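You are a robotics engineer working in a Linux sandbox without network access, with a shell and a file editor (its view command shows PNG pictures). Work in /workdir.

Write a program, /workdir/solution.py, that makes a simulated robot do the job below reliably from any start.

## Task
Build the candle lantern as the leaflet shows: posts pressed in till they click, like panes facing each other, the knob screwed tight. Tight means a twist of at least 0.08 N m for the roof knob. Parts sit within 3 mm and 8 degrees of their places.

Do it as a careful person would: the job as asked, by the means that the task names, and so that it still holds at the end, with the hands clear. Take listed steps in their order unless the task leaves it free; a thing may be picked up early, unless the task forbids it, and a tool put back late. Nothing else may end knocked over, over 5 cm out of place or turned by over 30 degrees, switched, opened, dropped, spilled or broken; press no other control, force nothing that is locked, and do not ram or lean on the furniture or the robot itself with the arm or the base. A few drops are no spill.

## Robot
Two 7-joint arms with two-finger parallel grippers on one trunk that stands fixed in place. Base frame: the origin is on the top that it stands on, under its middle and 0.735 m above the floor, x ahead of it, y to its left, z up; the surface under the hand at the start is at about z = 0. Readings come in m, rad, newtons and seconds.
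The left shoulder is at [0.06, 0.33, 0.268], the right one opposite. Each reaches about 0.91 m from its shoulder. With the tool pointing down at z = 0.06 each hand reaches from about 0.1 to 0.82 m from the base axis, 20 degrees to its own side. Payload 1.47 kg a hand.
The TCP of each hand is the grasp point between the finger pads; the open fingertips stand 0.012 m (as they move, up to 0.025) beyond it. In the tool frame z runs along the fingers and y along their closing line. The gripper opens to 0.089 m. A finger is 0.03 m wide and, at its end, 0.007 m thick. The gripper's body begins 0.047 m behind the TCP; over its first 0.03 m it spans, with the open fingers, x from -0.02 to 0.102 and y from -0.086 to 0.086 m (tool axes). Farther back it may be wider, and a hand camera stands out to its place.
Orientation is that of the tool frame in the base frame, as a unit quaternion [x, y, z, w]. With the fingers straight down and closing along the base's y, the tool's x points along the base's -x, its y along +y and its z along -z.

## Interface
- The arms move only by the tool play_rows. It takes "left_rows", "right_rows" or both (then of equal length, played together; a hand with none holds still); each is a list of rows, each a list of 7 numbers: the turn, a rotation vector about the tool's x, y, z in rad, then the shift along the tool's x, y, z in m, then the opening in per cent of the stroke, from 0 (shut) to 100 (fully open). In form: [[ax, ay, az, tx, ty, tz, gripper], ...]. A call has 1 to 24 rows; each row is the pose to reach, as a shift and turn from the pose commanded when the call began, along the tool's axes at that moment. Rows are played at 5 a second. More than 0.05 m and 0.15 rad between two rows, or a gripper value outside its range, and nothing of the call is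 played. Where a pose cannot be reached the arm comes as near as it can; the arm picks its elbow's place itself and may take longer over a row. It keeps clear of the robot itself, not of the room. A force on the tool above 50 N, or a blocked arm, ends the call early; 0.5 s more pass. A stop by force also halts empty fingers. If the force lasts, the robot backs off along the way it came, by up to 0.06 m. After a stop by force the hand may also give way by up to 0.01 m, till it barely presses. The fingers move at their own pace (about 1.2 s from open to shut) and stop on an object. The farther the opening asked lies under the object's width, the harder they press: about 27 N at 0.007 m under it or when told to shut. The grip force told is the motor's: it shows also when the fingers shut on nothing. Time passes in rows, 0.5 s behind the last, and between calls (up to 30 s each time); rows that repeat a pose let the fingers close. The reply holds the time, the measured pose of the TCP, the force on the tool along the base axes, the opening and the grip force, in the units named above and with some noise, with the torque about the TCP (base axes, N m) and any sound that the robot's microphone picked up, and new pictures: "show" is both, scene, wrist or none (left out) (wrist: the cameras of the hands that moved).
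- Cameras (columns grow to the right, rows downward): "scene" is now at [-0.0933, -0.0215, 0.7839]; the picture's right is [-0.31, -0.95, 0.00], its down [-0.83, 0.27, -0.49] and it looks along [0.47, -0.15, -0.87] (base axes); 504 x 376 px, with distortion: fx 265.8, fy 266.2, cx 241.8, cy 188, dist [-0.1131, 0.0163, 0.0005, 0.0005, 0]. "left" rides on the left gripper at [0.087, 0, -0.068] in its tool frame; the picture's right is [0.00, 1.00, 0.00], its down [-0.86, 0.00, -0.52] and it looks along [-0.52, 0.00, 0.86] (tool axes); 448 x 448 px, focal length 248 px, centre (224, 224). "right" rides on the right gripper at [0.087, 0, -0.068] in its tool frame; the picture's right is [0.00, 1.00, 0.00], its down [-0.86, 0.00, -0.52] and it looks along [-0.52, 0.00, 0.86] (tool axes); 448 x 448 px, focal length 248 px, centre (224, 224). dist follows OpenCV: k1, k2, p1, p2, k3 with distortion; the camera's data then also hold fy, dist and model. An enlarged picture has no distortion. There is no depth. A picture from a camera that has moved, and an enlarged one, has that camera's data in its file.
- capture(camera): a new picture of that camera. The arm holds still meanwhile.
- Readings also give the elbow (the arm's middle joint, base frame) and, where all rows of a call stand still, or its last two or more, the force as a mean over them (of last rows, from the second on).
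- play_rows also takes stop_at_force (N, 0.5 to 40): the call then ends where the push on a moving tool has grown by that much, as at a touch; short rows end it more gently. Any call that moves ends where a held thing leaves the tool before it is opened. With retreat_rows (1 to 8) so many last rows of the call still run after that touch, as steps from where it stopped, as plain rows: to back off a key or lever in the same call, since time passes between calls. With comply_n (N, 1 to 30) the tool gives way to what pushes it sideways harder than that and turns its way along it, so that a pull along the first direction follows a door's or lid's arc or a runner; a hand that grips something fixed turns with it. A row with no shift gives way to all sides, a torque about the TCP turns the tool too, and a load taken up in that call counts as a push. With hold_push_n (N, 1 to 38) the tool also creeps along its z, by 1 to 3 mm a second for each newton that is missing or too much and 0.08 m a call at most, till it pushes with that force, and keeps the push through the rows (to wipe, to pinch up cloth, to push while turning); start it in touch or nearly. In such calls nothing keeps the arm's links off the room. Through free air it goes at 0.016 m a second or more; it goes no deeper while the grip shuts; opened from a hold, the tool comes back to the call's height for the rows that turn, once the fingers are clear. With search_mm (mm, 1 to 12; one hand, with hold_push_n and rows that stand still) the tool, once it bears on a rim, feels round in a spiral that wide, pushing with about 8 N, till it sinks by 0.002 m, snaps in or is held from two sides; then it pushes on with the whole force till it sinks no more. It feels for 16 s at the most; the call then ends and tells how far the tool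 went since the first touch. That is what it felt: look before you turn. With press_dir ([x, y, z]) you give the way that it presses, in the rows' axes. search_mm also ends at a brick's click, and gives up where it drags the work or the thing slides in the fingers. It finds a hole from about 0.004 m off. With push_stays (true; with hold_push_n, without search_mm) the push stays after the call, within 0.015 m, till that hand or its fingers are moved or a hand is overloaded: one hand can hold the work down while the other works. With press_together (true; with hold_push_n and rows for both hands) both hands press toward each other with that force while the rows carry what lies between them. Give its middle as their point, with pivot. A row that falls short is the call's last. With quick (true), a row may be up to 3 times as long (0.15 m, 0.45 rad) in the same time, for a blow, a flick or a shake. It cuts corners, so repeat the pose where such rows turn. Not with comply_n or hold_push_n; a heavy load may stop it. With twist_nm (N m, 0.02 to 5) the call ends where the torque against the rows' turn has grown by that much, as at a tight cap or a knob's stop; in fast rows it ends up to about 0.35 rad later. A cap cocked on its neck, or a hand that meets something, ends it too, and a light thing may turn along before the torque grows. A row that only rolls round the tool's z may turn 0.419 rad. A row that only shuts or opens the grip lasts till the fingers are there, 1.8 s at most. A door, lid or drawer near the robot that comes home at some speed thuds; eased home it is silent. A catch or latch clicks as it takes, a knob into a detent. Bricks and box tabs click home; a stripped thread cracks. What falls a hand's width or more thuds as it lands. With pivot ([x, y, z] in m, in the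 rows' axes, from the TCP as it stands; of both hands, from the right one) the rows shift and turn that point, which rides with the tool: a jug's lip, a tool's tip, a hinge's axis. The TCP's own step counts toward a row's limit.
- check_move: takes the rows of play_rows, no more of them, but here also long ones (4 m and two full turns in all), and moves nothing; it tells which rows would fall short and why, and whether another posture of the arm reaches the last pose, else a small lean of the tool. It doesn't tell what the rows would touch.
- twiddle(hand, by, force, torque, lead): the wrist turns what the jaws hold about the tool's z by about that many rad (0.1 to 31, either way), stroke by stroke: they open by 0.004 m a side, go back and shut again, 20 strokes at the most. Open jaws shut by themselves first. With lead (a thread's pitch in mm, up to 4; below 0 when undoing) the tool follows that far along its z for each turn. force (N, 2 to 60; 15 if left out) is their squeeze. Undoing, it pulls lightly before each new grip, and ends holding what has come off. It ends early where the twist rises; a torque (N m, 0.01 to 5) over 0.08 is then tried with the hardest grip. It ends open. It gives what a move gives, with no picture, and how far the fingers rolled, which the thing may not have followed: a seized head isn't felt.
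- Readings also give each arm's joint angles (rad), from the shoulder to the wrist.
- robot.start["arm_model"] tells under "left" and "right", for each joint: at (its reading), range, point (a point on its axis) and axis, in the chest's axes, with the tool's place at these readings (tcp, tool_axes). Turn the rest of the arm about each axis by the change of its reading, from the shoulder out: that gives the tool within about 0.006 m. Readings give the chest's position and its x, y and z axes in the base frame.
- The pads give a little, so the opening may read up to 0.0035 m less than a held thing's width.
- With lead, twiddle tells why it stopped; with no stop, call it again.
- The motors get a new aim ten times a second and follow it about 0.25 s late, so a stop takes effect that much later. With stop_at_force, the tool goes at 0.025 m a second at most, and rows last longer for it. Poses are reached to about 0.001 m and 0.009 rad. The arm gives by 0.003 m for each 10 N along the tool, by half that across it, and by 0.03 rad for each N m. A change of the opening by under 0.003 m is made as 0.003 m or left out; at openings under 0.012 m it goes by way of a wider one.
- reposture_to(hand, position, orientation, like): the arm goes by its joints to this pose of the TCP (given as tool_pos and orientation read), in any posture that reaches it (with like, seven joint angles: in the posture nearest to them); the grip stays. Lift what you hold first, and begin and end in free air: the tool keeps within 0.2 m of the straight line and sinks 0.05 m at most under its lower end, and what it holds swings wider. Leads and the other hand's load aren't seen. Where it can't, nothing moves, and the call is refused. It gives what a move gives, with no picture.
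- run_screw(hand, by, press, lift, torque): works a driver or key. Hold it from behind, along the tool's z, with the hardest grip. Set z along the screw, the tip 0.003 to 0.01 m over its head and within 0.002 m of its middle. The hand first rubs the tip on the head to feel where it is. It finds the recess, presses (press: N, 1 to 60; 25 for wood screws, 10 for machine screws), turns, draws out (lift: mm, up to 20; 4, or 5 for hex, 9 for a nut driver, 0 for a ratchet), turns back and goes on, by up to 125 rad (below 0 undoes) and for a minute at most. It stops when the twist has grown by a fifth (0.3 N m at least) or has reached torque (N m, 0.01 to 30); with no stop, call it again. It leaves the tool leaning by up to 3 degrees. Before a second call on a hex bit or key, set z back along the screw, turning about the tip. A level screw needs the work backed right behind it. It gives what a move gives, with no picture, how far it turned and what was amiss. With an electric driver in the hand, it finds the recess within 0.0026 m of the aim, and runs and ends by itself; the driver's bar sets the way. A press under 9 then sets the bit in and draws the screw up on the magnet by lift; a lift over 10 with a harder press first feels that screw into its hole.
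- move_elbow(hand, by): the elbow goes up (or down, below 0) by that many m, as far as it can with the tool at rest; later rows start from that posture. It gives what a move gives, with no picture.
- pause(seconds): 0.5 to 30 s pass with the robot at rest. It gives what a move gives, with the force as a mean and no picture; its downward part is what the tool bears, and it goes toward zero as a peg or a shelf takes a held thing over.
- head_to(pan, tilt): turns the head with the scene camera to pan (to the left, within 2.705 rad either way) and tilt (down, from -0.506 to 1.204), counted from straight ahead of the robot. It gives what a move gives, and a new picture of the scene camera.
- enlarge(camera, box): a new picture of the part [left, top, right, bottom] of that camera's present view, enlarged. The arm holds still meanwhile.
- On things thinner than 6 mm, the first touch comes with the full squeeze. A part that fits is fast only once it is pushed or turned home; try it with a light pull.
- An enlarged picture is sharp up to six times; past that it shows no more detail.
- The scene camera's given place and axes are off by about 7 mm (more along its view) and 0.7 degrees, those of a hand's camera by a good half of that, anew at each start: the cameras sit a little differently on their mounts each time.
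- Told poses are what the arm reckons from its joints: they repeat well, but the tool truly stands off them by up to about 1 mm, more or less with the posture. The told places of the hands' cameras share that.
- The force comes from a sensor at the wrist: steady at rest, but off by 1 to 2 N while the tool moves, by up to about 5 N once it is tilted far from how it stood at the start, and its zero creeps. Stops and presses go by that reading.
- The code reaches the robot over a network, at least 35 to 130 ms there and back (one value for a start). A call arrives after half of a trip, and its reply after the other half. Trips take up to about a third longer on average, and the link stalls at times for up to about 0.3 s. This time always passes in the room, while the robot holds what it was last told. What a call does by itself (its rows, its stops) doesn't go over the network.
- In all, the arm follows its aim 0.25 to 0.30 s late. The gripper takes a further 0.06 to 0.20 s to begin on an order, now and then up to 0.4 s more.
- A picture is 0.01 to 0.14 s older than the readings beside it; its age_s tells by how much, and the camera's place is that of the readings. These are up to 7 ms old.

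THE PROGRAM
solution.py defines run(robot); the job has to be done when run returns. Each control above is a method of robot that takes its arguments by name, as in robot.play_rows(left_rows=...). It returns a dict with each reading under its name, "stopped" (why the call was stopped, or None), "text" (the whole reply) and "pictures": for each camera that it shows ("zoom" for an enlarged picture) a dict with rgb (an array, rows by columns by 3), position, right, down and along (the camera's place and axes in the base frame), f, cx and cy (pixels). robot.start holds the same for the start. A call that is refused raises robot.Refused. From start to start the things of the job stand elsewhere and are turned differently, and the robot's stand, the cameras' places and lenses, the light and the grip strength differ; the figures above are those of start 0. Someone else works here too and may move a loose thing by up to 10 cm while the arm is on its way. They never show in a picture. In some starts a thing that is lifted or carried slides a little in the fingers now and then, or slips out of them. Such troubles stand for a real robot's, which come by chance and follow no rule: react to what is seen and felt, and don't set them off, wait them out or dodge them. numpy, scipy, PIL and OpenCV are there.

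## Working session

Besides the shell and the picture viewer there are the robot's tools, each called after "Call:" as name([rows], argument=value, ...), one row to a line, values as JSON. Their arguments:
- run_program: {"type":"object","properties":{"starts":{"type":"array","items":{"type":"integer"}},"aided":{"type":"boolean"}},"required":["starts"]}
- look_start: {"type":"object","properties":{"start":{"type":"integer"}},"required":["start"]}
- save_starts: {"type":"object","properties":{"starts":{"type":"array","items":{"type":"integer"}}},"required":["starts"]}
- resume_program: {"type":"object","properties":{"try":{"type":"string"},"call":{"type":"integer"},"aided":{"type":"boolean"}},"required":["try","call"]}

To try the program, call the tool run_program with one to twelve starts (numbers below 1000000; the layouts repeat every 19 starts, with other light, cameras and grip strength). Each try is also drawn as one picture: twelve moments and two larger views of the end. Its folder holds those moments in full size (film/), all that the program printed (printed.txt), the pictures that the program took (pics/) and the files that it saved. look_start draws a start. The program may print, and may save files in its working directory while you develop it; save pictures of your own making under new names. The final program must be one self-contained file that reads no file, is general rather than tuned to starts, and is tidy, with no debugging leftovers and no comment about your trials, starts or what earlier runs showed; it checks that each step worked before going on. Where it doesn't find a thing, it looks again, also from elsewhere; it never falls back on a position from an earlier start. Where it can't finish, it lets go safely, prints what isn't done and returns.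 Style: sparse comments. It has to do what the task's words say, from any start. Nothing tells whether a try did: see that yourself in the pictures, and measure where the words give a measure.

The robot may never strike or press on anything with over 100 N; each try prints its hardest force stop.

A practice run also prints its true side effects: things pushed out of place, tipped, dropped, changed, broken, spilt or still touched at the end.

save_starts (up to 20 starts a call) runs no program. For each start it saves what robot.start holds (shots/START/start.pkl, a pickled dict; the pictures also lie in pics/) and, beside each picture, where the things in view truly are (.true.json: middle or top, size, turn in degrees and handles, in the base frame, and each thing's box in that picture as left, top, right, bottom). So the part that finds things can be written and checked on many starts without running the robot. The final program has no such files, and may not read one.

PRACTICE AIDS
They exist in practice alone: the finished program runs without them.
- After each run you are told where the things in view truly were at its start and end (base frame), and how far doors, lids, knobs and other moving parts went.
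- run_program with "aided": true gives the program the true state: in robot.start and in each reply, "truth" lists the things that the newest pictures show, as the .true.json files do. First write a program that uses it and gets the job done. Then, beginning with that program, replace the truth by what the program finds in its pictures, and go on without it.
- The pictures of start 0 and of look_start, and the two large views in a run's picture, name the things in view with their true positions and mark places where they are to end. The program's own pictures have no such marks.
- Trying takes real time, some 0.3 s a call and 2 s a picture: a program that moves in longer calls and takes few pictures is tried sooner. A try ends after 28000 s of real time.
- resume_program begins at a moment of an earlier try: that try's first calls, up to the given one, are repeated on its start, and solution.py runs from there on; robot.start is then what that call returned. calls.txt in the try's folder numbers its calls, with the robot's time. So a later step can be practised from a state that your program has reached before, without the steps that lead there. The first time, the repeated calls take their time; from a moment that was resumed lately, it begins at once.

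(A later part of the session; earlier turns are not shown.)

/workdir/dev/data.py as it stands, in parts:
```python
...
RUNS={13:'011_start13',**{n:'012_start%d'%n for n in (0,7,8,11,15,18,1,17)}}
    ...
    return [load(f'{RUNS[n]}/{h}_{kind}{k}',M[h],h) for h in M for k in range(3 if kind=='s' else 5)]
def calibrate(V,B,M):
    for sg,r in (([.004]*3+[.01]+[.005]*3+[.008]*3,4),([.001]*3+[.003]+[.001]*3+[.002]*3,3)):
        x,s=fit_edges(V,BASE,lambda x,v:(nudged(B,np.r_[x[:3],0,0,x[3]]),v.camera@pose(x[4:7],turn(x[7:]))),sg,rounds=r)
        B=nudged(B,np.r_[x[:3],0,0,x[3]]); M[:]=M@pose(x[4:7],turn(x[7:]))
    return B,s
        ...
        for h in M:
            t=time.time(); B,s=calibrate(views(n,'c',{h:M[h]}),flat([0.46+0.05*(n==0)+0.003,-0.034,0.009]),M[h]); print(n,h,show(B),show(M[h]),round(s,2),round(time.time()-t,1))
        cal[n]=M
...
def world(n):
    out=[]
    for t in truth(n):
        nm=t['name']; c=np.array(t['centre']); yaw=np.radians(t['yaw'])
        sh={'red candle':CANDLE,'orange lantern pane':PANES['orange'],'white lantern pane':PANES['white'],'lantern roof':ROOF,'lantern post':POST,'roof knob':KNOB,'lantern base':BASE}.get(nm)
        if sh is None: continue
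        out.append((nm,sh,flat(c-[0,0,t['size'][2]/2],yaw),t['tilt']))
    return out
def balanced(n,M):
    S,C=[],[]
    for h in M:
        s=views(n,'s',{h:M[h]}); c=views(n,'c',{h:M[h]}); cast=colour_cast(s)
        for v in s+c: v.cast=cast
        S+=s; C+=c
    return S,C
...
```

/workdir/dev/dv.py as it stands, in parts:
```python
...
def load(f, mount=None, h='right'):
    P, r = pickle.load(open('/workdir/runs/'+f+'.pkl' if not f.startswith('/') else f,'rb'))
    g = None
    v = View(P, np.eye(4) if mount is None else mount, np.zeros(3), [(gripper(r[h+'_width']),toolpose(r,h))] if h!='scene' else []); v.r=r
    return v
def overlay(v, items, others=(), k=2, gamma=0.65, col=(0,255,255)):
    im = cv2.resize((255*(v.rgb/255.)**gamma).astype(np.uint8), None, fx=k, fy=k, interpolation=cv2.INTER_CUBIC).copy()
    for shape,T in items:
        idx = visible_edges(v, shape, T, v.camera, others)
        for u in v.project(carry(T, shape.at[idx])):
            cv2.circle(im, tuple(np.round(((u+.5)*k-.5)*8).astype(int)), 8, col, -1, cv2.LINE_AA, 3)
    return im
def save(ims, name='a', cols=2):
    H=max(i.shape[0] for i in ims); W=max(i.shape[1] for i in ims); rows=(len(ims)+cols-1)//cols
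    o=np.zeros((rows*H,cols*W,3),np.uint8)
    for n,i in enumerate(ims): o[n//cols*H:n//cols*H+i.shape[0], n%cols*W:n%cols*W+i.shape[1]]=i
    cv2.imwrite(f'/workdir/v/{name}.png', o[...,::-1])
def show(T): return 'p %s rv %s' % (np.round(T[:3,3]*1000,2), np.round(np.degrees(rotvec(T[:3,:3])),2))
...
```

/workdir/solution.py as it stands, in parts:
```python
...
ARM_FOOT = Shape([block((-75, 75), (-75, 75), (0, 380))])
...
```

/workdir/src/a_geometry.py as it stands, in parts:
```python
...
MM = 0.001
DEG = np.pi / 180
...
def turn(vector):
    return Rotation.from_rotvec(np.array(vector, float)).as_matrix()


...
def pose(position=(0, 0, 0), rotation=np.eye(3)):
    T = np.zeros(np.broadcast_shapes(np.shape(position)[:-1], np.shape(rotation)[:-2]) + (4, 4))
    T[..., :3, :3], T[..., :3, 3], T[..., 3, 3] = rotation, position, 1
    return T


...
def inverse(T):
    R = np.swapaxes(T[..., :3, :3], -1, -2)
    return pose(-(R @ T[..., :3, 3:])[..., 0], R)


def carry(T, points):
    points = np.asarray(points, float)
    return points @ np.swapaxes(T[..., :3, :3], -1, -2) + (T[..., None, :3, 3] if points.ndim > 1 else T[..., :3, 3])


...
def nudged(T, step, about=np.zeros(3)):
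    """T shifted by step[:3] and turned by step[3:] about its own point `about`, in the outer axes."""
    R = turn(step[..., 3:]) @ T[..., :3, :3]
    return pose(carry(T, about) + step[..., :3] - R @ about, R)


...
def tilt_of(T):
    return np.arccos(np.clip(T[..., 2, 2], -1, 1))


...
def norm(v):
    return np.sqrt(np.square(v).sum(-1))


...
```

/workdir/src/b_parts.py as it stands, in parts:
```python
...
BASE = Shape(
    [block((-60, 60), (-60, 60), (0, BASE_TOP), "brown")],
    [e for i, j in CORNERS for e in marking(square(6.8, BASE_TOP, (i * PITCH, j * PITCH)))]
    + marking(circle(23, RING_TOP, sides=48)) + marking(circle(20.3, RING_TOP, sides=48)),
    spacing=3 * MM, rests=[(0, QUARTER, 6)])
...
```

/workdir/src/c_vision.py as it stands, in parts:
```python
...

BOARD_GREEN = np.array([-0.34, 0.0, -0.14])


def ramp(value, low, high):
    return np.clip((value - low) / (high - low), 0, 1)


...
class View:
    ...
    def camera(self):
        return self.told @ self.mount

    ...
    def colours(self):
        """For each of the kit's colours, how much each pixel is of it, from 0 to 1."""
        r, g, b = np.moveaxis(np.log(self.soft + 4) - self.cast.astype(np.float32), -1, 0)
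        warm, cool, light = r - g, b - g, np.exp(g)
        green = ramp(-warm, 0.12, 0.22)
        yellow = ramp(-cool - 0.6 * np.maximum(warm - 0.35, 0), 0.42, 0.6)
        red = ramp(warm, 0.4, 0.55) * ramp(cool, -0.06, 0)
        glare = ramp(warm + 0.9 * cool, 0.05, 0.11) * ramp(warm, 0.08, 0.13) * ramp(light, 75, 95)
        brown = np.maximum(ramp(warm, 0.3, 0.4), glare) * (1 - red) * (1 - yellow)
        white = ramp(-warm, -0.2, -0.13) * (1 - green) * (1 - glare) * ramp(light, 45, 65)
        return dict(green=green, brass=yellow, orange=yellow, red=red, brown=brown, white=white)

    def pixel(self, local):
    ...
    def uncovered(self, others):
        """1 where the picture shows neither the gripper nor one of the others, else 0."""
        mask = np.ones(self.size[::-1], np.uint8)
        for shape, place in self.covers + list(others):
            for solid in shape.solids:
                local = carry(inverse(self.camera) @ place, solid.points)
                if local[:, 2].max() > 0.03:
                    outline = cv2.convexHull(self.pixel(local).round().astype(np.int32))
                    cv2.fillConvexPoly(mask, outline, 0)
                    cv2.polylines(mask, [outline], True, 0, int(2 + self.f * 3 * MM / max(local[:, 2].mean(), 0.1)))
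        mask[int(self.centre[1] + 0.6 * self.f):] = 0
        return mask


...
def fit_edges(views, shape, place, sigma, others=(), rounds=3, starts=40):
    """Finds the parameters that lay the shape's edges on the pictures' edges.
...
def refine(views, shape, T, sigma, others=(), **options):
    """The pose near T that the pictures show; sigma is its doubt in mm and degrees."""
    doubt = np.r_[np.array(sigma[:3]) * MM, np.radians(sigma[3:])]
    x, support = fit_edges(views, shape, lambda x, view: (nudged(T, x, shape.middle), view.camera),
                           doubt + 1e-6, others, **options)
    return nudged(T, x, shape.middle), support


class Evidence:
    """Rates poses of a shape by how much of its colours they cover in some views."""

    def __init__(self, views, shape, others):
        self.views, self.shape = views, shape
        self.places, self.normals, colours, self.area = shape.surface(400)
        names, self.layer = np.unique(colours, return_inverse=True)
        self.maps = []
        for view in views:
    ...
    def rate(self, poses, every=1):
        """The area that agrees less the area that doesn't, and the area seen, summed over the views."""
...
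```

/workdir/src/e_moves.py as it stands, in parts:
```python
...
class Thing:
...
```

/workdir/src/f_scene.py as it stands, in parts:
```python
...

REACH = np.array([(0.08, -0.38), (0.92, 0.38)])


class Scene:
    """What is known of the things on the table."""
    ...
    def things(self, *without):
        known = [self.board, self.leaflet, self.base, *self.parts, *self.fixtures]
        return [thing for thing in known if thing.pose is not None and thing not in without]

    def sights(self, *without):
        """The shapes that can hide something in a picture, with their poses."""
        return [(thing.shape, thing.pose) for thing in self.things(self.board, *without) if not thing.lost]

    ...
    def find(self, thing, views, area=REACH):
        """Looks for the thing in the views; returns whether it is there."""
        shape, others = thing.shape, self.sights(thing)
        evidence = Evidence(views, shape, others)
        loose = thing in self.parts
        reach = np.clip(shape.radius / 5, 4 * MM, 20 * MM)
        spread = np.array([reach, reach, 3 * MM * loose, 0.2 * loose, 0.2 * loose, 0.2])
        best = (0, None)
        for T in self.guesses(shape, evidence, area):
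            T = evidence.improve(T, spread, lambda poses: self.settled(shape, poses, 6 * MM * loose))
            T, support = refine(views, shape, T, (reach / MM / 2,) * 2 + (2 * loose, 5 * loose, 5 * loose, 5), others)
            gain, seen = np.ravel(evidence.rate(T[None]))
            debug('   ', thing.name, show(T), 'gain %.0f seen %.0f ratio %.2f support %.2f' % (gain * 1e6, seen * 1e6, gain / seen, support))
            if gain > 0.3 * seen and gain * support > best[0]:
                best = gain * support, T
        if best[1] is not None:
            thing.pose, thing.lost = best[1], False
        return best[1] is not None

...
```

View /workdir/v/a.png

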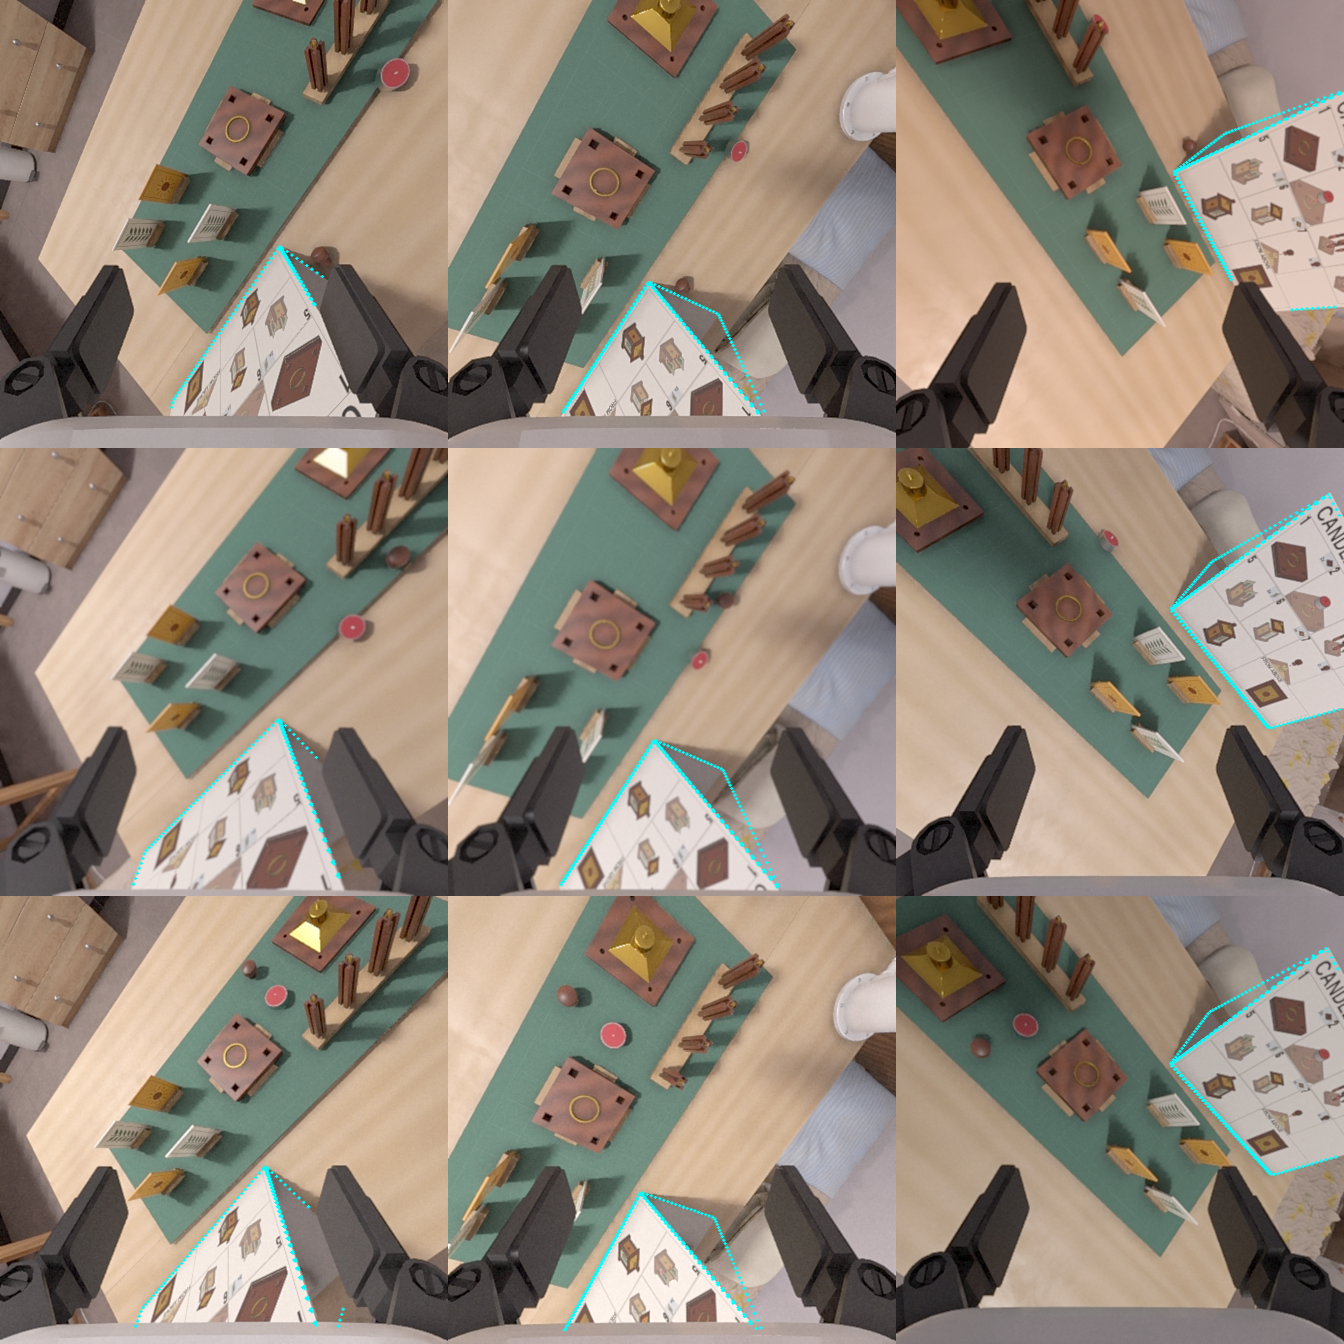

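```bash
cd /workdir && python3 - <<'E'
s=open('src/c_vision.py').read()
s=s.replace('''        white = ramp(-warm, -0.2, -0.13) * (1 - green) * (1 - glare) * ramp(light, 45, 65)
        return dict(green=green, brass=yellow, orange=yellow, red=red, brown=brown, white=white)
''','''        paper = ramp(-warm, -0.2, -0.13) * (1 - green) * (1 - glare) * ramp(light, 45, 65)
        white = paper * ramp(-cool, 0.01, 0.05)
        return dict(green=green, brass=yellow, orange=yellow, red=red, brown=brown, paper=paper, white=white)
''')
s=s.replace('''        """1 where the picture shows neither the gripper nor one of the others, else 0."""
        mask = np.ones(self.size[::-1], np.uint8)
''','''        """1 where the picture shows the work area, and neither the gripper nor one of the others; else 0."""
        pixels = np.moveaxis(np.mgrid[:self.size[1], :self.size[0]][::-1], 0, -1)
        rays = np.dstack([pixels - self.centre, np.full(self.size[::-1], self.f)]) @ self.camera[:3, :3].T
        ground = self.camera[:2, 3] + rays[..., :2] * self.camera[2, 3] / np.maximum(-rays[..., 2:], 1e-6)
        mask = ((ground > WORK_AREA[0]) & (ground < WORK_AREA[1])).all(-1).astype(np.uint8)
''')
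s=s.replace('''BOARD_GREEN = np.array([-0.34, 0.0, -0.14])
''','''BOARD_GREEN = np.array([-0.34, 0.0, -0.14])
WORK_AREA = np.array([(0.04, -0.4), (0.95, 0.39)])
''')
open('src/c_vision.py','w').write(s)
s=open('src/f_scene.py').read()
s=s.replace("REACH = np.array([(0.08, -0.38), (0.92, 0.38)])\n\n\n","\n").replace("REACH","WORK_AREA").replace("gain > 0.3 * seen and","gain > 0.1 * seen and")
s=s.replace("for thing in self.things(self.board, *without) if not thing.lost]","for thing in self.things(self.board, *without) + list(self.feet.values())\n                if not thing.lost]")
open('src/f_scene.py','w').write(s)
E
cd dev && cat > t12.py <<'E'
from data import *
import sys, dv
cal=pickle.load(open('cal.pkl','rb')); cal[15]['left']=np.eye(4)
if len(sys.argv)>2: dv.debug=lambda *a:None
for n in map(int,sys.argv[1:]):
    S,C=balanced(n,cal[n]); sc=Scene([]); W=world(n); print('=====',n); sc.feet={s:Thing('arm',ARM_FOOT,pose((0.06,0.33*s,0))) for s in (1,-1)}
    for th in [sc.board,sc.leaflet,sc.roof,sc.base,*sc.posts,*sc.panes,sc.candle,sc.knob]:
        t=time.time(); ok=sc.find(th,S); c=[(norm(carry(w[2],w[1].middle)-th.middle),w) for w in W if w[1] is th.shape] if ok else []
        if ok: g,sn=np.ravel(Evidence(S,th.shape,sc.sights(th)).rate(th.pose[None])); sup=refine(S,th.shape,th.pose,[.1]*6,sc.sights(th))[1]
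        print(th.name,ok and show(th.pose)+' ratio %.2f sup %.2f'%(g/sn,sup),'err %.1f tilt %d/%d'%(min(c,key=lambda c:c[0])[0]*1000,np.degrees(tilt_of(th.pose)),min(c,key=lambda c:c[0])[1][3]) if c else '','t %.1f'%(time.time()-t))
    save([overlay(v,[(t.shape,t.pose) for t in sc.things() if t.name!='mast'],k=1) for v in S],cols=3)
E
python3 t12.py 13 0 7 8 11 15 18 1 17 | sed -e 's/  */ /g' | awk '{print}' > /tmp/o.txt; grep -v "^post\|^orange" /tmp/o.txt | cut -c1-120; grep "^post\|^orange" /tmp/o.txt | awk '{for(i=1;i<=NF;i++) if($i=="err") printf "%s ", $(i+1)}'
```

```text
===== 13
board p [459.89 -20.49 -0. ] rv [0. 0. 0.02] ratio 0.26 sup 0.64 t 0.6
leaflet p [803.69 245.81 0. ] rv [-0. -0. 0.72] ratio 0.66 sup 0.63 t 0.6
roof p [199.89 -80.79 9.37] rv [-0.19 -0.33 89.89] ratio 0.84 sup 0.55 err 0.9 tilt 0/0 t 0.6
base p [460.22 -30.6 9. ] rv [-0. -0. 0.04] ratio 0.75 sup 0.52 err 0.8 tilt 0/0 t 0.6
white pane p [620.61 40.14 15.3 ] rv [ 2.75 -0.14 -0.26] ratio 0.78 sup 0.42 err 5.8 tilt 2/2 t 0.9
white pane p [736.23 -91.13 18.8 ] rv [ 1.67 -0.35 -0.49] ratio 0.70 sup 0.35 err 9.3 tilt 1/2 t 0.7
candle p [287.58 134.12 7.38] rv [-25.51 2.41 16.61] ratio 0.92 sup 0.48 err 0.7 tilt 25/23 t 0.5
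knob p [570.97 226.56 8.57] rv [ 70.78 -24.96 -1.77] ratio 0.90 sup 0.31 err 1.0 tilt 75/72 t 2.1
===== 0
board p [643.07 -20.16 -0. ] rv [ 0. -0. -0.01] ratio 0.25 sup 0.45 t 0.5
leaflet p [781.86 260.69 -0. ] rv [ 0. -0. 5.06] ratio 0.61 sup 0.26 t 0.5
roof p [250.26 -80.14 9.08] rv [ 0.58 0.28 89.79] ratio 0.80 sup 0.45 err 0.6 tilt 0/0 t 0.7
base p [511.04 -30.26 9. ] rv [-0. -0. -0.03] ratio 0.73 sup 0.44 err 1.2 tilt 0/0 t 0.6
white pane p [671.31 41.16 11.55] rv [ 2.16 -0.06 -0.13] ratio 0.83 sup 0.44 err 2.7 tilt 2/2 t 0.9
white pane p [789.23 -90.99 20.06] rv [ 1.93 -1.75 0.35] ratio 0.82 sup 0.37 err 10.9 tilt 2/2 t 0.8
candle p [384.86 -49.75 9.29] rv [1.01 0.86 3.89] ratio 0.87 sup 0.58 err 0.2 tilt 1/0 t 0.4
knob p [ 374.6 -128.74 9.2 ] rv [5.38 2.64 0.63] ratio 0.23 sup 0.41 err 0.5 tilt 5/0 t 1.9
===== 7
board p [344.75 -20.18 -0. ] rv [ 0. -0. -0.1] ratio 0.25 sup 0.53 t 0.6
leaflet p [719.19 257.28 0. ] rv [-0. -0. 4.2] ratio 0.53 sup 0.24 t 0.6
roof p [200.56 -79.97 10.06] rv [ 0.25 -0.13 -0.12] ratio 0.77 sup 0.57 err 1.2 tilt 0/0 t 0.6
base p [460.53 -30.59 9. ] rv [-0. 0. -0.08] ratio 0.77 sup 0.53 err 0.9 tilt 0/0 t 0.6
white pane p [620.79 39.79 13.25] rv [ 1.98 -0.24 -0.21] ratio 0.80 sup 0.50 err 3.8 tilt 1/2 t 0.8
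white pane p [738.29 -91.83 20.97] rv [ 1.14 -3.72 0.04] ratio 0.74 sup 0.38 err 11.4 tilt 3/2 t 0.7
candle p [258.1 139.28 8.06] rv [-21.1 1. 8.83] ratio 0.92 sup 0.47 err 2.3 tilt 21/19 t 0.4
knob p [ 325.65 -128.26 9.81] rv [ 5.2 0.13 -9.94] ratio 0.30 sup 0.48 err 0.7 tilt 5/0 t 1.9
===== 8
board p [336.36 -19.44 -0. ] rv [ 0. 0. -0.04] ratio 0.24 sup 0.56 t 0.6
leaflet p [840.7 274.54 0. ] rv [-0. -0. -2.5] ratio 0.64 sup 0.61 t 0.5
roof p [200.21 -79.41 10.18] rv [-0.06 -0.88 89.9 ] ratio 0.81 sup 0.60 err 1.2 tilt 0/0 t 0.6
base p [460.18 -29.84 9. ] rv [-0. 0. -0.05] ratio 0.79 sup 0.56 err 0.6 tilt 0/0 t 0.6
white pane p [620.31 40.76 13.28] rv [ 3.37 -0.57 0.14] ratio 0.79 sup 0.48 err 3.7 tilt 3/2 t 1.2
white pane p [736.28 -90.09 15.92] rv [ 1.65 -1.88 -0.05] ratio 0.73 sup 0.38 err 6.4 tilt 2/2 t 1.2
candle p [144.66 136.71 7.98] rv [-22.6 -1.64 7.93] ratio 0.91 sup 0.47 err 1.9 tilt 22/21 t 0.4
knob p [ 321.2 -128.95 9.12] rv [ 5.92 9.13 38.74] ratio 0.36 sup 0.52 err 1.3 tilt 10/0 t 2.1
===== 11
board p [460.17 -19.7 -0. ] rv [ 0. 0. -0.02] ratio 0.23 sup 0.70 t 0.7
leaflet p [830.41 255.41 0. ] rv [-0. -0. 3.28] ratio 0.69 sup 0.60 t 0.6
roof p [200.26 -79.68 10.69] rv [-0.1 -0.56 89.99] ratio 0.77 sup 0.54 err 1.7 tilt 0/0 t 0.7
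base p [459.98 -29.69 9. ] rv [-0. -0. -0.01] ratio 0.77 sup 0.47 err 0.6 tilt 0/0 t 0.6
white pane p [620.1 40.94 16.02] rv [ 2.98 -0.21 -0.13] ratio 0.83 sup 0.46 err 6.5 tilt 2/2 t 1.0
white pane p [736.7 -90.68 19.05] rv [ 1.26 -2.59 -0.04] ratio 0.77 sup 0.37 err 9.5 tilt 2/2 t 0.9
candle p [334.28 -49.86 10.27] rv [-1.33 1.33 -3.65] ratio 0.90 sup 0.62 err 1.0 tilt 1/0 t 0.4
knob p [437.18 223.73 12.3 ] rv [ 79.26 21.91 -19.63] ratio 0.76 sup 0.38 err 1.8 tilt 81/96 t 2.1
===== 15
board p [382.67 -21.51 -0. ] rv [ 0. -0. -179.98] ratio 0.22 sup 0.53 t 0.7
leaflet p [785.78 260.94 0. ] rv [-0. -0. 0.57] ratio 0.56 sup 0.27 t 0.5
roof p [198.9 -82.11 10.18] rv [-0.11 -0.91 -0.03] ratio 0.76 sup 0.42 err 2.8 tilt 0/0 t 0.6
base p [458.95 -31.9 9. ] rv [-0. -0. -0.05] ratio 0.76 sup 0.39 err 2.2 tilt 0/0 t 0.6
white pane p [618.07 36.19 15.82] rv [ 1.27 -0.04 0.55] ratio 0.80 sup 0.46 err 7.2 tilt 1/2 t 0.9
white pane p [735.3 -93.92 15.22] rv [-0.7 -3.02 1.28] ratio 0.72 sup 0.38 err 6.3 tilt 3/2 t 0.7
candle p [537.72 118.79 10.05] rv [-2.6 1.99 6.76] ratio 0.86 sup 0.47 err 2.2 tilt 3/0 t 0.4
knob p [ 323.93 -132.94 14.63] rv [-0.45 -2.67 -2.3 ] ratio 0.27 sup 0.33 err 6.1 tilt 2/0 t 2.0
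===== 18
board p [460.3 -20.96 -0. ] rv [ 0. -0. -0.03] ratio 0.36 sup 0.58 t 0.6
leaflet p [791.34 271.84 0. ] rv [-0. 0. 1.37] ratio 0.61 sup 0.51 t 0.5
roof p [338.09 153.07 7.35] rv [-5.78 0.06 -6.33] ratio 0.88 sup 0.50 err 0.5 tilt 5/6 t 0.7
base p [460.21 -31.1 9. ] rv [-0. 0. 0.03] ratio 0.78 sup 0.53 err 1.2 tilt 0/0 t 0.6
white pane p [620.43 39.99 12.83] rv [ 1.77 -0.46 -0.02] ratio 0.82 sup 0.48 err 3.3 tilt 1/2 t 1.0
white pane p [737.03 -91.44 15.82] rv [ 1.58 -1.78 1.04] ratio 0.71 sup 0.38 err 6.4 tilt 2/2 t 0.9
candle p [334.64 -51.01 9.69] rv [-0.42 0.53 16.86] ratio 0.90 sup 0.62 err 1.0 tilt 0/0 t 0.4
knob p [ 323.92 -129.35 10.55] rv [ 4.57 4.29 -4.45] ratio 0.35 sup 0.46 err 1.1 tilt 6/0 t 1.9
===== 1
board p [460.2 -18.06 -0. ] rv [0. 0. 0.07] ratio 0.23 sup 0.55 t 0.6
leaflet p [751.14 267.09 0. ] rv [-0. -0. 1.16] ratio 0.62 sup 0.50 t 0.6
roof p [200.2 -79.01 9.91] rv [ 0.53 -0.61 89.96] ratio 0.78 sup 0.53 err 1.1 tilt 0/0 t 0.6
base p [459.84 -28.7 9. ] rv [-0. -0. 0.14] ratio 0.77 sup 0.41 err 1.4 tilt 0/0 t 0.6
white pane p [619.24 38.87 15.57] rv [ 0.3 -0.54 179.23] ratio 0.83 sup 0.40 err 6.1 tilt 0/2 t 1.0
white pane p [736.13 -89.54 19.2 ] rv [ 1.26 -1.93 0.44] ratio 0.83 sup 0.34 err 9.8 tilt 2/2 t 0.9
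candle p [206.41 114.73 10.17] rv [-1.66 -0.49 14.46] ratio 0.98 sup 0.48 err 1.0 tilt 1/0 t 0.4
knob p [358.02 191.57 0.58] rv [11.34 -3.71 39.04] ratio 0.76 sup 0.46 err 2.6 tilt 11/0 t 2.0
===== 17
board p [460.61 -19.83 -0. ] rv [ -0. -0. 179.97] ratio 0.28 sup 0.61 t 0.5
leaflet p [810.46 267.78 0. ] rv [-0. -0. 1.66] ratio 0.64 sup 0.54 t 0.6
roof p [200.13 -80.23 9.25] rv [ 0.52 -0.04 90.02] ratio 0.81 sup 0.53 err 0.5 tilt 0/0 t 0.7
base p [460.11 -30.13 9. ] rv [-0. -0. -0.01] ratio 0.77 sup 0.45 err 0.5 tilt 0/0 t 0.7
white pane p [620.4 39.78 14.89] rv [ 1.9 -0.38 -0.61] ratio 0.84 sup 0.42 err 5.4 tilt 1/2 t 1.2
white pane p [736.31 -91.45 18.9 ] rv [ 1.2 -2.52 0.49] ratio 0.74 sup 0.33 err 9.4 tilt 2/2 t 1.1
candle p [411.35 133.1 8.85] rv [-27.82 1.74 -1.47] ratio 0.84 sup 0.48 err 1.5 tilt 27/24 t 0.5
knob p [297.01 114.87 7.69] rv [ 3.71 4.93 -3.05] ratio 0.38 sup 0.47 err 2.2 tilt 6/0 t 2.0
0.5 1.2 1.3 1.1 0.7 2.3 0.9 3.6 1.6 2.5 1.9 2.9 1.8 1.2 0.8 1.1 1.0 4.1 0.6 2.5 4.0 3.5 0.4 1.0 0.9 3.8 0.7 3.4 0.5 2.4 4.2 7.5 3.2 7.7 3.9 3.2 2.0 1.1 1.1 4.3 1.1 1.8 1.6 4.1 3.8 2.6 1.7 3.8 0.5 0.2 1.9 2.2 4.1 3.3 
```

```bash
cd /workdir && python3 - <<'E'
s=open('src/c_vision.py').read()
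s=s.replace('''        return dict(green=green, brass=yellow, orange=yellow, red=red, brown=brown, paper=paper, white=white)
''','''        either = np.maximum.reduce([yellow, red, brown]) / 2
        return dict(green=np.maximum(green, np.maximum(either, paper / 2)), paper=np.maximum(paper, either),
                    brass=yellow, orange=yellow, red=red, brown=brown, white=white)
''')
s=s.replace('''class Evidence:''','''def calibrate(views, mount, base, others):
    """Corrects a camera's mount by views of the base from several sides; returns the base's pose and the support."""
    for doubt, starts in ((1.0, 200), (0.5, 100), (0.2, 40)):
        def moved(x):
            return nudged(base, np.r_[x[:3], 0, 0, x[3]])

        def remounted(x):
            return pose(x[4:7], turn(x[7:]))

        sigma = doubt * np.r_[[5 * MM] * 3, DEG, [6 * MM] * 3, [0.6 * DEG] * 3]
        x, support = fit_edges(views, BASE, lambda x, view: (moved(x), view.camera @ remounted(x)), sigma, others,
                               starts=starts)
        base, mount[:] = moved(x), mount @ remounted(x)
    return base, support


class Evidence:''')
open('src/c_vision.py','w').write(s)
s=open('src/f_scene.py').read()
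s=s.replace("def find(self, thing, views, area=WORK_AREA):","def find(self, thing, views, area=WORK_AREA, slack=2 * MM):")
s=s.replace("6 * MM * loose))","slack * loose))").replace("(reach / MM / 2,) * 2","(shape.radius / MM / 10,) * 2")
open('src/f_scene.py','w').write(s)
s=open('dev/data.py').read()
s=s.replace("def calibrate(","def calibrate0(").replace("B,s=calibrate(","B,s=calibrate0(")
open('dev/data.py','w').write(s)
E
cd dev && cat > t14.py <<'E'
from data import *
import sys, dv
cal=pickle.load(open('cal.pkl','rb')); dv.debug=lambda *a:None
for n in RUNS:
    M={h:np.eye(4) for h in ('left','right')}
    S,C=balanced(n,M); sc=Scene([]); W=world(n); print('=====',n); sc.feet={s:Thing('arm',ARM_FOOT,pose((0.06,0.33*s,0))) for s in (1,-1)}
    def rep(L):
      for th in L:
        t=time.time(); ok=sc.find(th,S); c=[(norm(carry(w[2],w[1].middle)-th.middle),w) for w in W if w[1] is th.shape] if ok else []
        if ok: g,sn=np.ravel(Evidence(S,th.shape,sc.sights(th)).rate(th.pose[None])); sup=refine(S,th.shape,th.pose,[.1]*6,sc.sights(th))[1]
        print(th.name,'%.1f'%(min(c,key=lambda c:c[0])[0]*1000) if c else ok and th.pose[:2,3].round(3),ok and '(%.2f %.2f);'%(g/sn,sup),end=' ')
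      print()
    rep([sc.board,sc.leaflet,sc.roof,sc.base])
    for k,h in enumerate(M):
        t=time.time(); B,s=calibrate(C[5*k:5*k+5],M[h],sc.base.pose,[]); print('  ',h,show(B),show(M[h]),round(s,2),'d',show(inverse(cal[n][h])@M[h]),round(time.time()-t,1))
    rep([sc.board,sc.leaflet,sc.roof,*sc.posts,*sc.panes,sc.candle,sc.knob]); cal[n]=M
pickle.dump(cal,open('cal2.pkl','wb'))
E
python3 t14.py | sed -e 's/  */ /g'
```

```text
===== 13
board [ 0.464 -0.025] (0.75 0.35); leaflet [0.808 0.245] (0.82 0.39); roof 4.9 (0.68 0.32); base 5.8 (0.66 0.34); 
 left p [459.94 -30.55 9.58] rv [-0. -0. 0.24] p [-1.99 3.12 -1.07] rv [-0.26 -0.07 -0.06] 0.61 d p [-0.41 -0.19 0.15] rv [-0.03 0.09 -0.07] 1.1
 right p [460.3 -30.46 8.78] rv [-0. -0. 0.08] p [-2.79 -2.41 4.53] rv [ 0.47 0.52 -0.08] 0.59 d p [-0.64 0.21 -0.02] rv [ 0.05 0.14 -0.1 ] 1.1
board [ 0.46 -0.02] (0.81 0.61); leaflet [0.803 0.247] (0.75 0.62); roof 0.9 (0.84 0.55); post 0.5 (0.65 0.36); post 0.8 (0.59 0.39); post 1.2 (0.46 0.28); post 1.7 (0.60 0.29); orange pane 0.8 (0.66 0.47); orange pane 2.6 (0.70 0.47); white pane 1.8 (0.74 0.42); white pane 1.4 (0.61 0.36); candle 1.2 (0.92 0.48); knob 1.1 (0.90 0.33); 
===== 0
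board [ 0.513 -0.018] (0.72 0.44); leaflet [0.82 0.267] (0.78 0.38); roof 3.9 (0.72 0.37); base 3.5 (0.71 0.36); 
 left p [510.83 -29.44 8.58] rv [-0. -0. 0.01] p [1.62 1.61 0.44] rv [ 0.51 -0.23 0.19] 0.59 d p [ 0.19 0.37 -0.06] rv [ 0.08 -0.04 0.03] 0.8
 right p [510.02 -30.17 9.58] rv [-0. -0. -0.01] p [ 1.11 -0.08 -5.78] rv [-0.29 -0.02 -0.24] 0.64 d p [-0.12 -0.13 -0.01] rv [-0.03 0.03 -0.09] 0.8
board [ 0.511 -0.02 ] (0.78 0.64); leaflet [0.82 0.264] (0.75 0.59); roof 1.0 (0.81 0.48); post 0.5 (0.59 0.29); post 0.7 (0.55 0.29); post 1.5 (0.49 0.26); post 0.8 (0.36 0.26); orange pane 1.6 (0.66 0.45); orange pane 2.5 (0.80 0.45); white pane 2.2 (0.83 0.44); white pane 6.9 (0.74 0.36); candle 0.3 (0.88 0.60); knob 2.9 (0.31 0.41); 
===== 7
board [ 0.464 -0.02 ] (0.74 0.44); leaflet [0.762 0.261] (0.82 0.40); roof 2.9 (0.72 0.45); base 2.9 (0.67 0.34); 
 left p [460.5 -30.44 8.84] rv [ 0. -0. -0.14] p [-4.28 -0.59 -9.89] rv [0.1 0.04 0.04] 0.59 d p [-0.07 0.14 -0.06] rv [0.03 0.01 0.06] 1.2
 right p [460.33 -30.66 8.66] rv [ 0. -0. -0.14] p [ 0.38 -3.77 -3.11] rv [-0.3 -0.19 -0.13] 0.62 d p [ 0.33 -0.43 -0.08] rv [-0.1 -0.07 0.02] 1.2
board [ 0.461 -0.021] (0.82 0.70); leaflet [0.759 0.26 ] (0.75 0.63); roof 0.9 (0.78 0.58); post 0.5 (0.65 0.36); post 0.8 (0.68 0.35); post 0.9 (0.47 0.29); post 0.4 (0.61 0.28); orange pane 1.2 (0.63 0.47); orange pane 3.8 (0.72 0.49); white pane 1.1 (0.78 0.51); white pane 7.3 (0.73 0.38); candle 1.6 (0.95 0.49); knob 0.4 (0.34 0.48); 
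===== 8
board [ 0.462 -0.022] (0.75 0.59); leaflet [0.841 0.272] (0.83 0.47); roof 7.2 (0.77 0.47); base 3.2 (0.72 0.37); 
 left p [459.55 -30.5 8.74] rv [-0. 0. 0.06] p [0.27 0.91 0.25] rv [0.04 0.31 0.01] 0.62 d p [-0.3 0.05 -0.01] rv [ 0.01 0.06 -0.04] 1.2
 right p [460.21 -29.8 9.26] rv [-0. 0. -0.1] p [ 6.18 -0.11 -1.25] rv [-0.39 0.15 0.03] 0.63 d p [ 0.1 -0.23 0.04] rv [-0.05 -0.02 0.03] 1.2
board [ 0.46 -0.02] (0.82 0.72); leaflet [0.841 0.275] (0.79 0.61); roof 0.9 (0.82 0.61); post 0.6 (0.63 0.37); post 1.5 (0.64 0.33); post 0.4 (0.62 0.31); post 2.2 (0.47 0.24); orange pane 0.4 (0.65 0.52); orange pane 1.7 (0.76 0.47); white pane 0.9 (0.75 0.51); white pane 7.6 (0.75 0.38); candle 1.3 (0.92 0.50); knob 1.5 (0.34 0.53); 
===== 11
board [ 0.46 -0.024] (0.73 0.46); leaflet [0.829 0.254] (0.80 0.40); roof 3.6 (0.72 0.34); base 2.2 (0.71 0.31); 
 left p [460.14 -30.03 8.9 ] rv [-0. -0. -0.07] p [-2.42 -0.66 -8.75] rv [-0.49 0.05 0.1 ] 0.59 d p [-0.2 -0.41 0.15] rv [-0.07 0.04 0.06] 1.1
 right p [460. -29.89 9.08] rv [-0. -0. -0.17] p [ 1.99 -1.4 5.66] rv [-0.04 0.22 0.13] 0.61 d p [-0.01 -0.1 0.03] rv [-0.02 0. 0.09] 1.2
board [ 0.46 -0.02] (0.82 0.67); leaflet [0.831 0.255] (0.77 0.60); roof 0.9 (0.79 0.54); post 1.3 (0.59 0.33); post 1.6 (0.62 0.32); post 1.1 (0.43 0.26); post 1.9 (0.47 0.26); orange pane 0.5 (0.64 0.45); orange pane 3.7 (0.67 0.48); white pane 1.6 (0.78 0.46); white pane 7.5 (0.78 0.33); candle 1.0 (0.90 0.61); knob 1.9 (0.76 0.37); 
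===== 15
board [ 0.457 -0.021] (0.75 0.41); leaflet [0.825 0.261] (0.76 0.42); roof 4.7 (0.60 0.35); base 3.6 (0.74 0.33); 
 left p [460.06 -30.18 9.02] rv [-0. 0. 0.02] p [-0.86 2.56 5.92] rv [-0.07 0.02 0.04] 0.59 d p [-1.92 3.05 0.39] rv [0.18 0.05 0.05] 1.1
 right p [459.62 -30.87 10.19] rv [-0. 0. 0.1] p [-0.37 -2.18 -7.34] rv [-0.09 -0.01 -0.18] 0.58 d p [-0.12 -0.08 0.04] rv [-0.02 0.03 -0.08] 1.1
board [ 0.46 -0.021] (0.81 0.66); leaflet [0.825 0.262] (0.76 0.56); roof 2.0 (0.82 0.52); post 1.0 (0.60 0.30); post 1.0 (0.64 0.31); post 1.8 (0.42 0.23); post 0.9 (0.55 0.27); orange pane 1.1 (0.64 0.48); orange pane 2.1 (0.69 0.50); white pane 1.2 (0.80 0.47); white pane 4.2 (0.76 0.39); candle 1.3 (0.91 0.58); knob 2.1 (0.31 0.47); 
===== 18
board [ 0.464 -0.018] (0.75 0.35); leaflet [0.796 0.274] (0.79 0.50); roof 5.3 (0.78 0.39); base 4.5 (0.73 0.38); 
 left p [460.04 -31.04 9.03] rv [ 0. -0. 0.] p [ 0.64 -1.95 -2.27] rv [ 0.36 0. -0.08] 0.65 d p [-0.26 0.05 -0.06] rv [ 0.01 0.05 -0.06] 1.1
 right p [460.45 -30.62 8.43] rv [ 0. -0. 0.19] p [-3.19 -0.98 -7.37] rv [-0.56 0.26 0.1 ] 0.59 d p [-0.48 -0.41 0.12] rv [-0.08 0.1 -0.01] 1.1
board [ 0.461 -0.021] (0.83 0.65); leaflet [0.792 0.272] (0.74 0.56); roof 0.4 (0.89 0.53); post 1.3 (0.66 0.37); post 1.0 (0.58 0.36); post 1.2 (0.61 0.30); post 1.3 (0.46 0.28); orange pane 0.9 (0.64 0.45); orange pane 2.2 (0.73 0.53); white pane 1.5 (0.80 0.50); white pane 8.2 (0.72 0.36); candle 1.1 (0.91 0.61); knob 1.5 (0.36 0.48); 
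===== 1
board [ 0.46 -0.021] (0.78 0.57); leaflet [0.752 0.266] (0.77 0.51); roof 2.1 (0.76 0.39); base 0.8 (0.76 0.34); 
 left p [460.24 -29.92 8.97] rv [-0. -0. 0.09] p [ 0.1 -1.94 -2.37] rv [-0.07 0.22 0.1 ] 0.52 d p [-0.17 -0.06 0.01] rv [-0.01 0.04 0.03] 1.1
 right p [459.88 -29.61 8.84] rv [-0. -0. 0.1] p [ 2.72 -2.04 0.51] rv [-0.06 -0.02 -0.02] 0.57 d p [ 0.13 -0.11 0.02] rv [-0.02 -0.03 0.01] 1.1
board [ 0.46 -0.018] (0.81 0.56); leaflet [0.751 0.267] (0.77 0.51); roof 1.0 (0.77 0.53); post 1.5 (0.64 0.28); post 1.0 (0.55 0.28); post 2.0 (0.44 0.24); post 2.7 (0.28 0.19); orange pane 1.4 (0.59 0.43); orange pane 3.3 (0.71 0.47); white pane 3.8 (0.83 0.42); white pane 6.6 (0.80 0.33); candle 1.1 (0.99 0.48); knob 2.8 (0.76 0.48); 
===== 17
board [ 0.46 -0.019] (0.70 0.39); leaflet [0.817 0.27 ] (0.83 0.43); roof 7.5 (0.61 0.32); base 1.2 (0.68 0.27); 
 left p [460. -30.36 9.5 ] rv [ 0. -0. -0.26] p [-2.94 -2.37 -1.85] rv [-0.05 -0.11 -0.11] 0.58 d p [ 0.09 -0.07 0.01] rv [-0.01 -0.02 0.03] 1.1
 right p [460.04 -30.33 8.41] rv [ 0. -0. -0.01] p [-1.28 -2.97 -4.06] rv [ 0.27 -0.37 0.17] 0.6 d p [ 0.4 0.15 -0.06] rv [ 0.03 -0.08 0.06] 1.1
board [ 0.46 -0.02] (0.82 0.62); leaflet [0.811 0.268] (0.75 0.56); roof 0.6 (0.82 0.54); post 0.9 (0.62 0.31); post 0.9 (0.66 0.30); post 1.8 (0.42 0.25); post 1.0 (0.59 0.25); orange pane 1.0 (0.59 0.41); orange pane 3.0 (0.69 0.49); white pane 2.1 (0.81 0.45); white pane 6.1 (0.76 0.34); candle 1.3 (0.84 0.49); knob 2.3 (0.38 0.47); 
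```

```bash
cd /workdir && python3 - <<'E'
import pickle,numpy as np
P,r=pickle.load(open('runs/011_start13/left_c0.pkl','rb'))
print({k:v for k,v in P.items() if k!='rgb'})
for k,v in r.items():
    if k not in('truth',): print(k,':',v)
E
cat runs/007_start1/printed.txt | tail -30; grep -n "twiddle" -A3 runs/006_start1/calls.txt | head -20; sed -n 1,73p dev/lib0.py | grep -n "def \|text" | head -30
```

```text
{'position': array([ 0.3245, -0.044 ,  0.2509]), 'right': array([-0.10506994,  0.99446408,  0.00122881]), 'down': array([0.84886148, 0.08904247, 0.52106202]), 'along': array([ 0.51806804,  0.05579105, -0.85351793]), 'f': 741.2, 'cx': np.float64(212.1), 'cy': np.float64(253.9)}
stopped : None
text : time: 27.3
left_tool_pos: [0.4108, -0.035, 0.1833]
left_orientation: [-0.052, 0.999, 0.001, 0.002]
left_contact_force: [-0.1, 0.3, -0.2]
left_mean force: [-0.04, 0.36, -0.18]
left_moment: [-0.05, -0.01, -0.01]
left_width: 0.0888
left_grasp_force: 0.0
left_joint angles: [0.836, 0.164, -0.031, 1.974, 0.002, 1.002, -2.232]
left_elbow: [0.128, 0.257, 0.5491]
right_tool_pos: [0.3199, -0.4994, 0.3402]
right_orientation: [0.75, 0.661, 0.002, 0.0]
right_contact_force: [0.1, -0.1, 0.0]
right_mean force: [0.19, -0.15, -0.17]
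right_moment: [0.03, 0.02, 0.0]
right_width: 0.0888
right_grasp_force: 0.0
right_joint angles: [0.024, -0.646, -0.422, 2.231, -0.246, 1.513, -1.752]
right_elbow: [-0.0779, -0.3549, 0.5312]
left joints allow a turn about the tool's z of: [0.873, -5.411]
chest position: [0.0002, 0.0001, 0.2681]
chest axes: [[1.0, 0.0, 0.0], [0.0, 1.0, 0.0], [0.0, 0.0, 1.0]]
head pan, tilt: [0.166, 1.018]
time : 27.3
left_tool_pos : [0.4108, -0.035, 0.1833]
left_orientation : [-0.052, 0.999, 0.001, 0.002]
left_contact_force : [-0.1, 0.3, -0.2]
left_mean force : [-0.04, 0.36, -0.18]
left_moment : [-0.05, -0.01, -0.01]
left_width : 0.0888
left_grasp_force : 0.0
left_joint angles : [0.836, 0.164, -0.031, 1.974, 0.002, 1.002, -2.232]
left_elbow : [0.128, 0.257, 0.5491]
right_tool_pos : [0.3199, -0.4994, 0.3402]
right_orientation : [0.75, 0.661, 0.002, 0.0]
right_contact_force : [0.1, -0.1, 0.0]
right_mean force : [0.19, -0.15, -0.17]
right_moment : [0.03, 0.02, 0.0]
right_width : 0.0888
right_grasp_force : 0.0
right_joint angles : [0.024, -0.646, -0.422, 2.231, -0.246, 1.513, -1.752]
right_elbow : [-0.0779, -0.3549, 0.5312]
left joints allow a turn about the tool's z of : [0.873, -5.411]
chest position : [0.0002, 0.0001, 0.2681]
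chest axes : [[1.0, 0.0, 0.0], [0.0, 1.0, 0.0], [0.0, 0.0, 1.0]]
head pan, tilt : [0.166, 1.018]
tw t=478.6 right [ 0.4616 -0.0292  0.2121] F [-0.2, 0.1, -0.3] M [-0.03, -0.01, 0.0] w 0.0411 0.0 ['fingers rolled: 12.008', 'strokes: 5']
[1.342, 0.169, -0.742, 1.932, 0.127, 1.096, 1.552] [0.0049 0.0098 2.1383]
tw t=530.5 right [ 0.4619 -0.0296  0.2119] F [0.0, -0.1, -0.4] M [0.0, 0.02, -0.01] w 0.0405 0.0 ['fingers rolled: 12.008', 'strokes: 6']
[1.318, 0.166, -0.716, 1.932, 0.12, 1.096, 0.991] [0.0083 0.0111 2.704 ]
tw t=581.6 right [ 0.4616 -0.0298  0.2094] F [0.1, 0.1, -0.5] M [-0.04, 0.03, -0.01] w 0.0411 0.1 ['fingers rolled: 12.008', 'strokes: 6']
[0.81, 0.126, -0.169, 1.946, 0.009, 1.075, 0.258] [ 0.0028 -0.0197 -2.7632]
tw t=597.9 right [ 0.4612 -0.0289  0.2083] F [0.2, -0.2, -0.4] M [0.02, 0.02, -0.01] w 0.0411 0.0 ['fingers rolled: 1.78', 'strokes: 3', 'stopped: the twist at the wrist rose to the torque asked for']
[0.792, 0.129, -0.148, 1.943, 0.003, 1.079, 1.182] [-0.0108  0.0216  2.603 ]
6:def down(yaw=0.0, pitch=0.0, roll=0.0):
11:    def __init__(s, robot):
15:    def pos(s, h): return np.array(s.last[h + '_tool_pos'])
16:    def rot(s, h): return Rot.from_quat(s.last[h + '_orientation']).as_matrix()
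17:    def call(s, name, **k):
21:    def rows(s, h, p, R, g=None, step=0.04, astep=0.13, n=None):
27:    def go(s, h, p=None, R=None, g=None, step=0.04, show=None, **k):
37:        if 'out of reach' in r['text']: s.brief(h, 'REACH')
39:    def rel(s, h, rows, **k):
43:    def setgrip(s, h, g):
45:    def brief(s, h, tag=''):
47:        extra = [l for l in r['text'].split('\n') if not l.startswith(('left_', 'right_', 'chest', 'head', 'time', 'pictures')) and 'joints allow' not in l]
50:    def snap(s, cam, tag, box=None):
56:    def still(s, h, n=2, **k):
58:    def fine(s, h, p, R, g=None, **k):
61:def px(P, X):
64:def zoom(b, h, tag, X, half):
69:def pct(w): return float(np.clip(w / STROKE * 100, 0, 100))
70:def quat(R): return [float(x) for x in Rot.from_matrix(R).as_quat()]
71:def view_from(X, yaw, dist, pitch=0.0):
```

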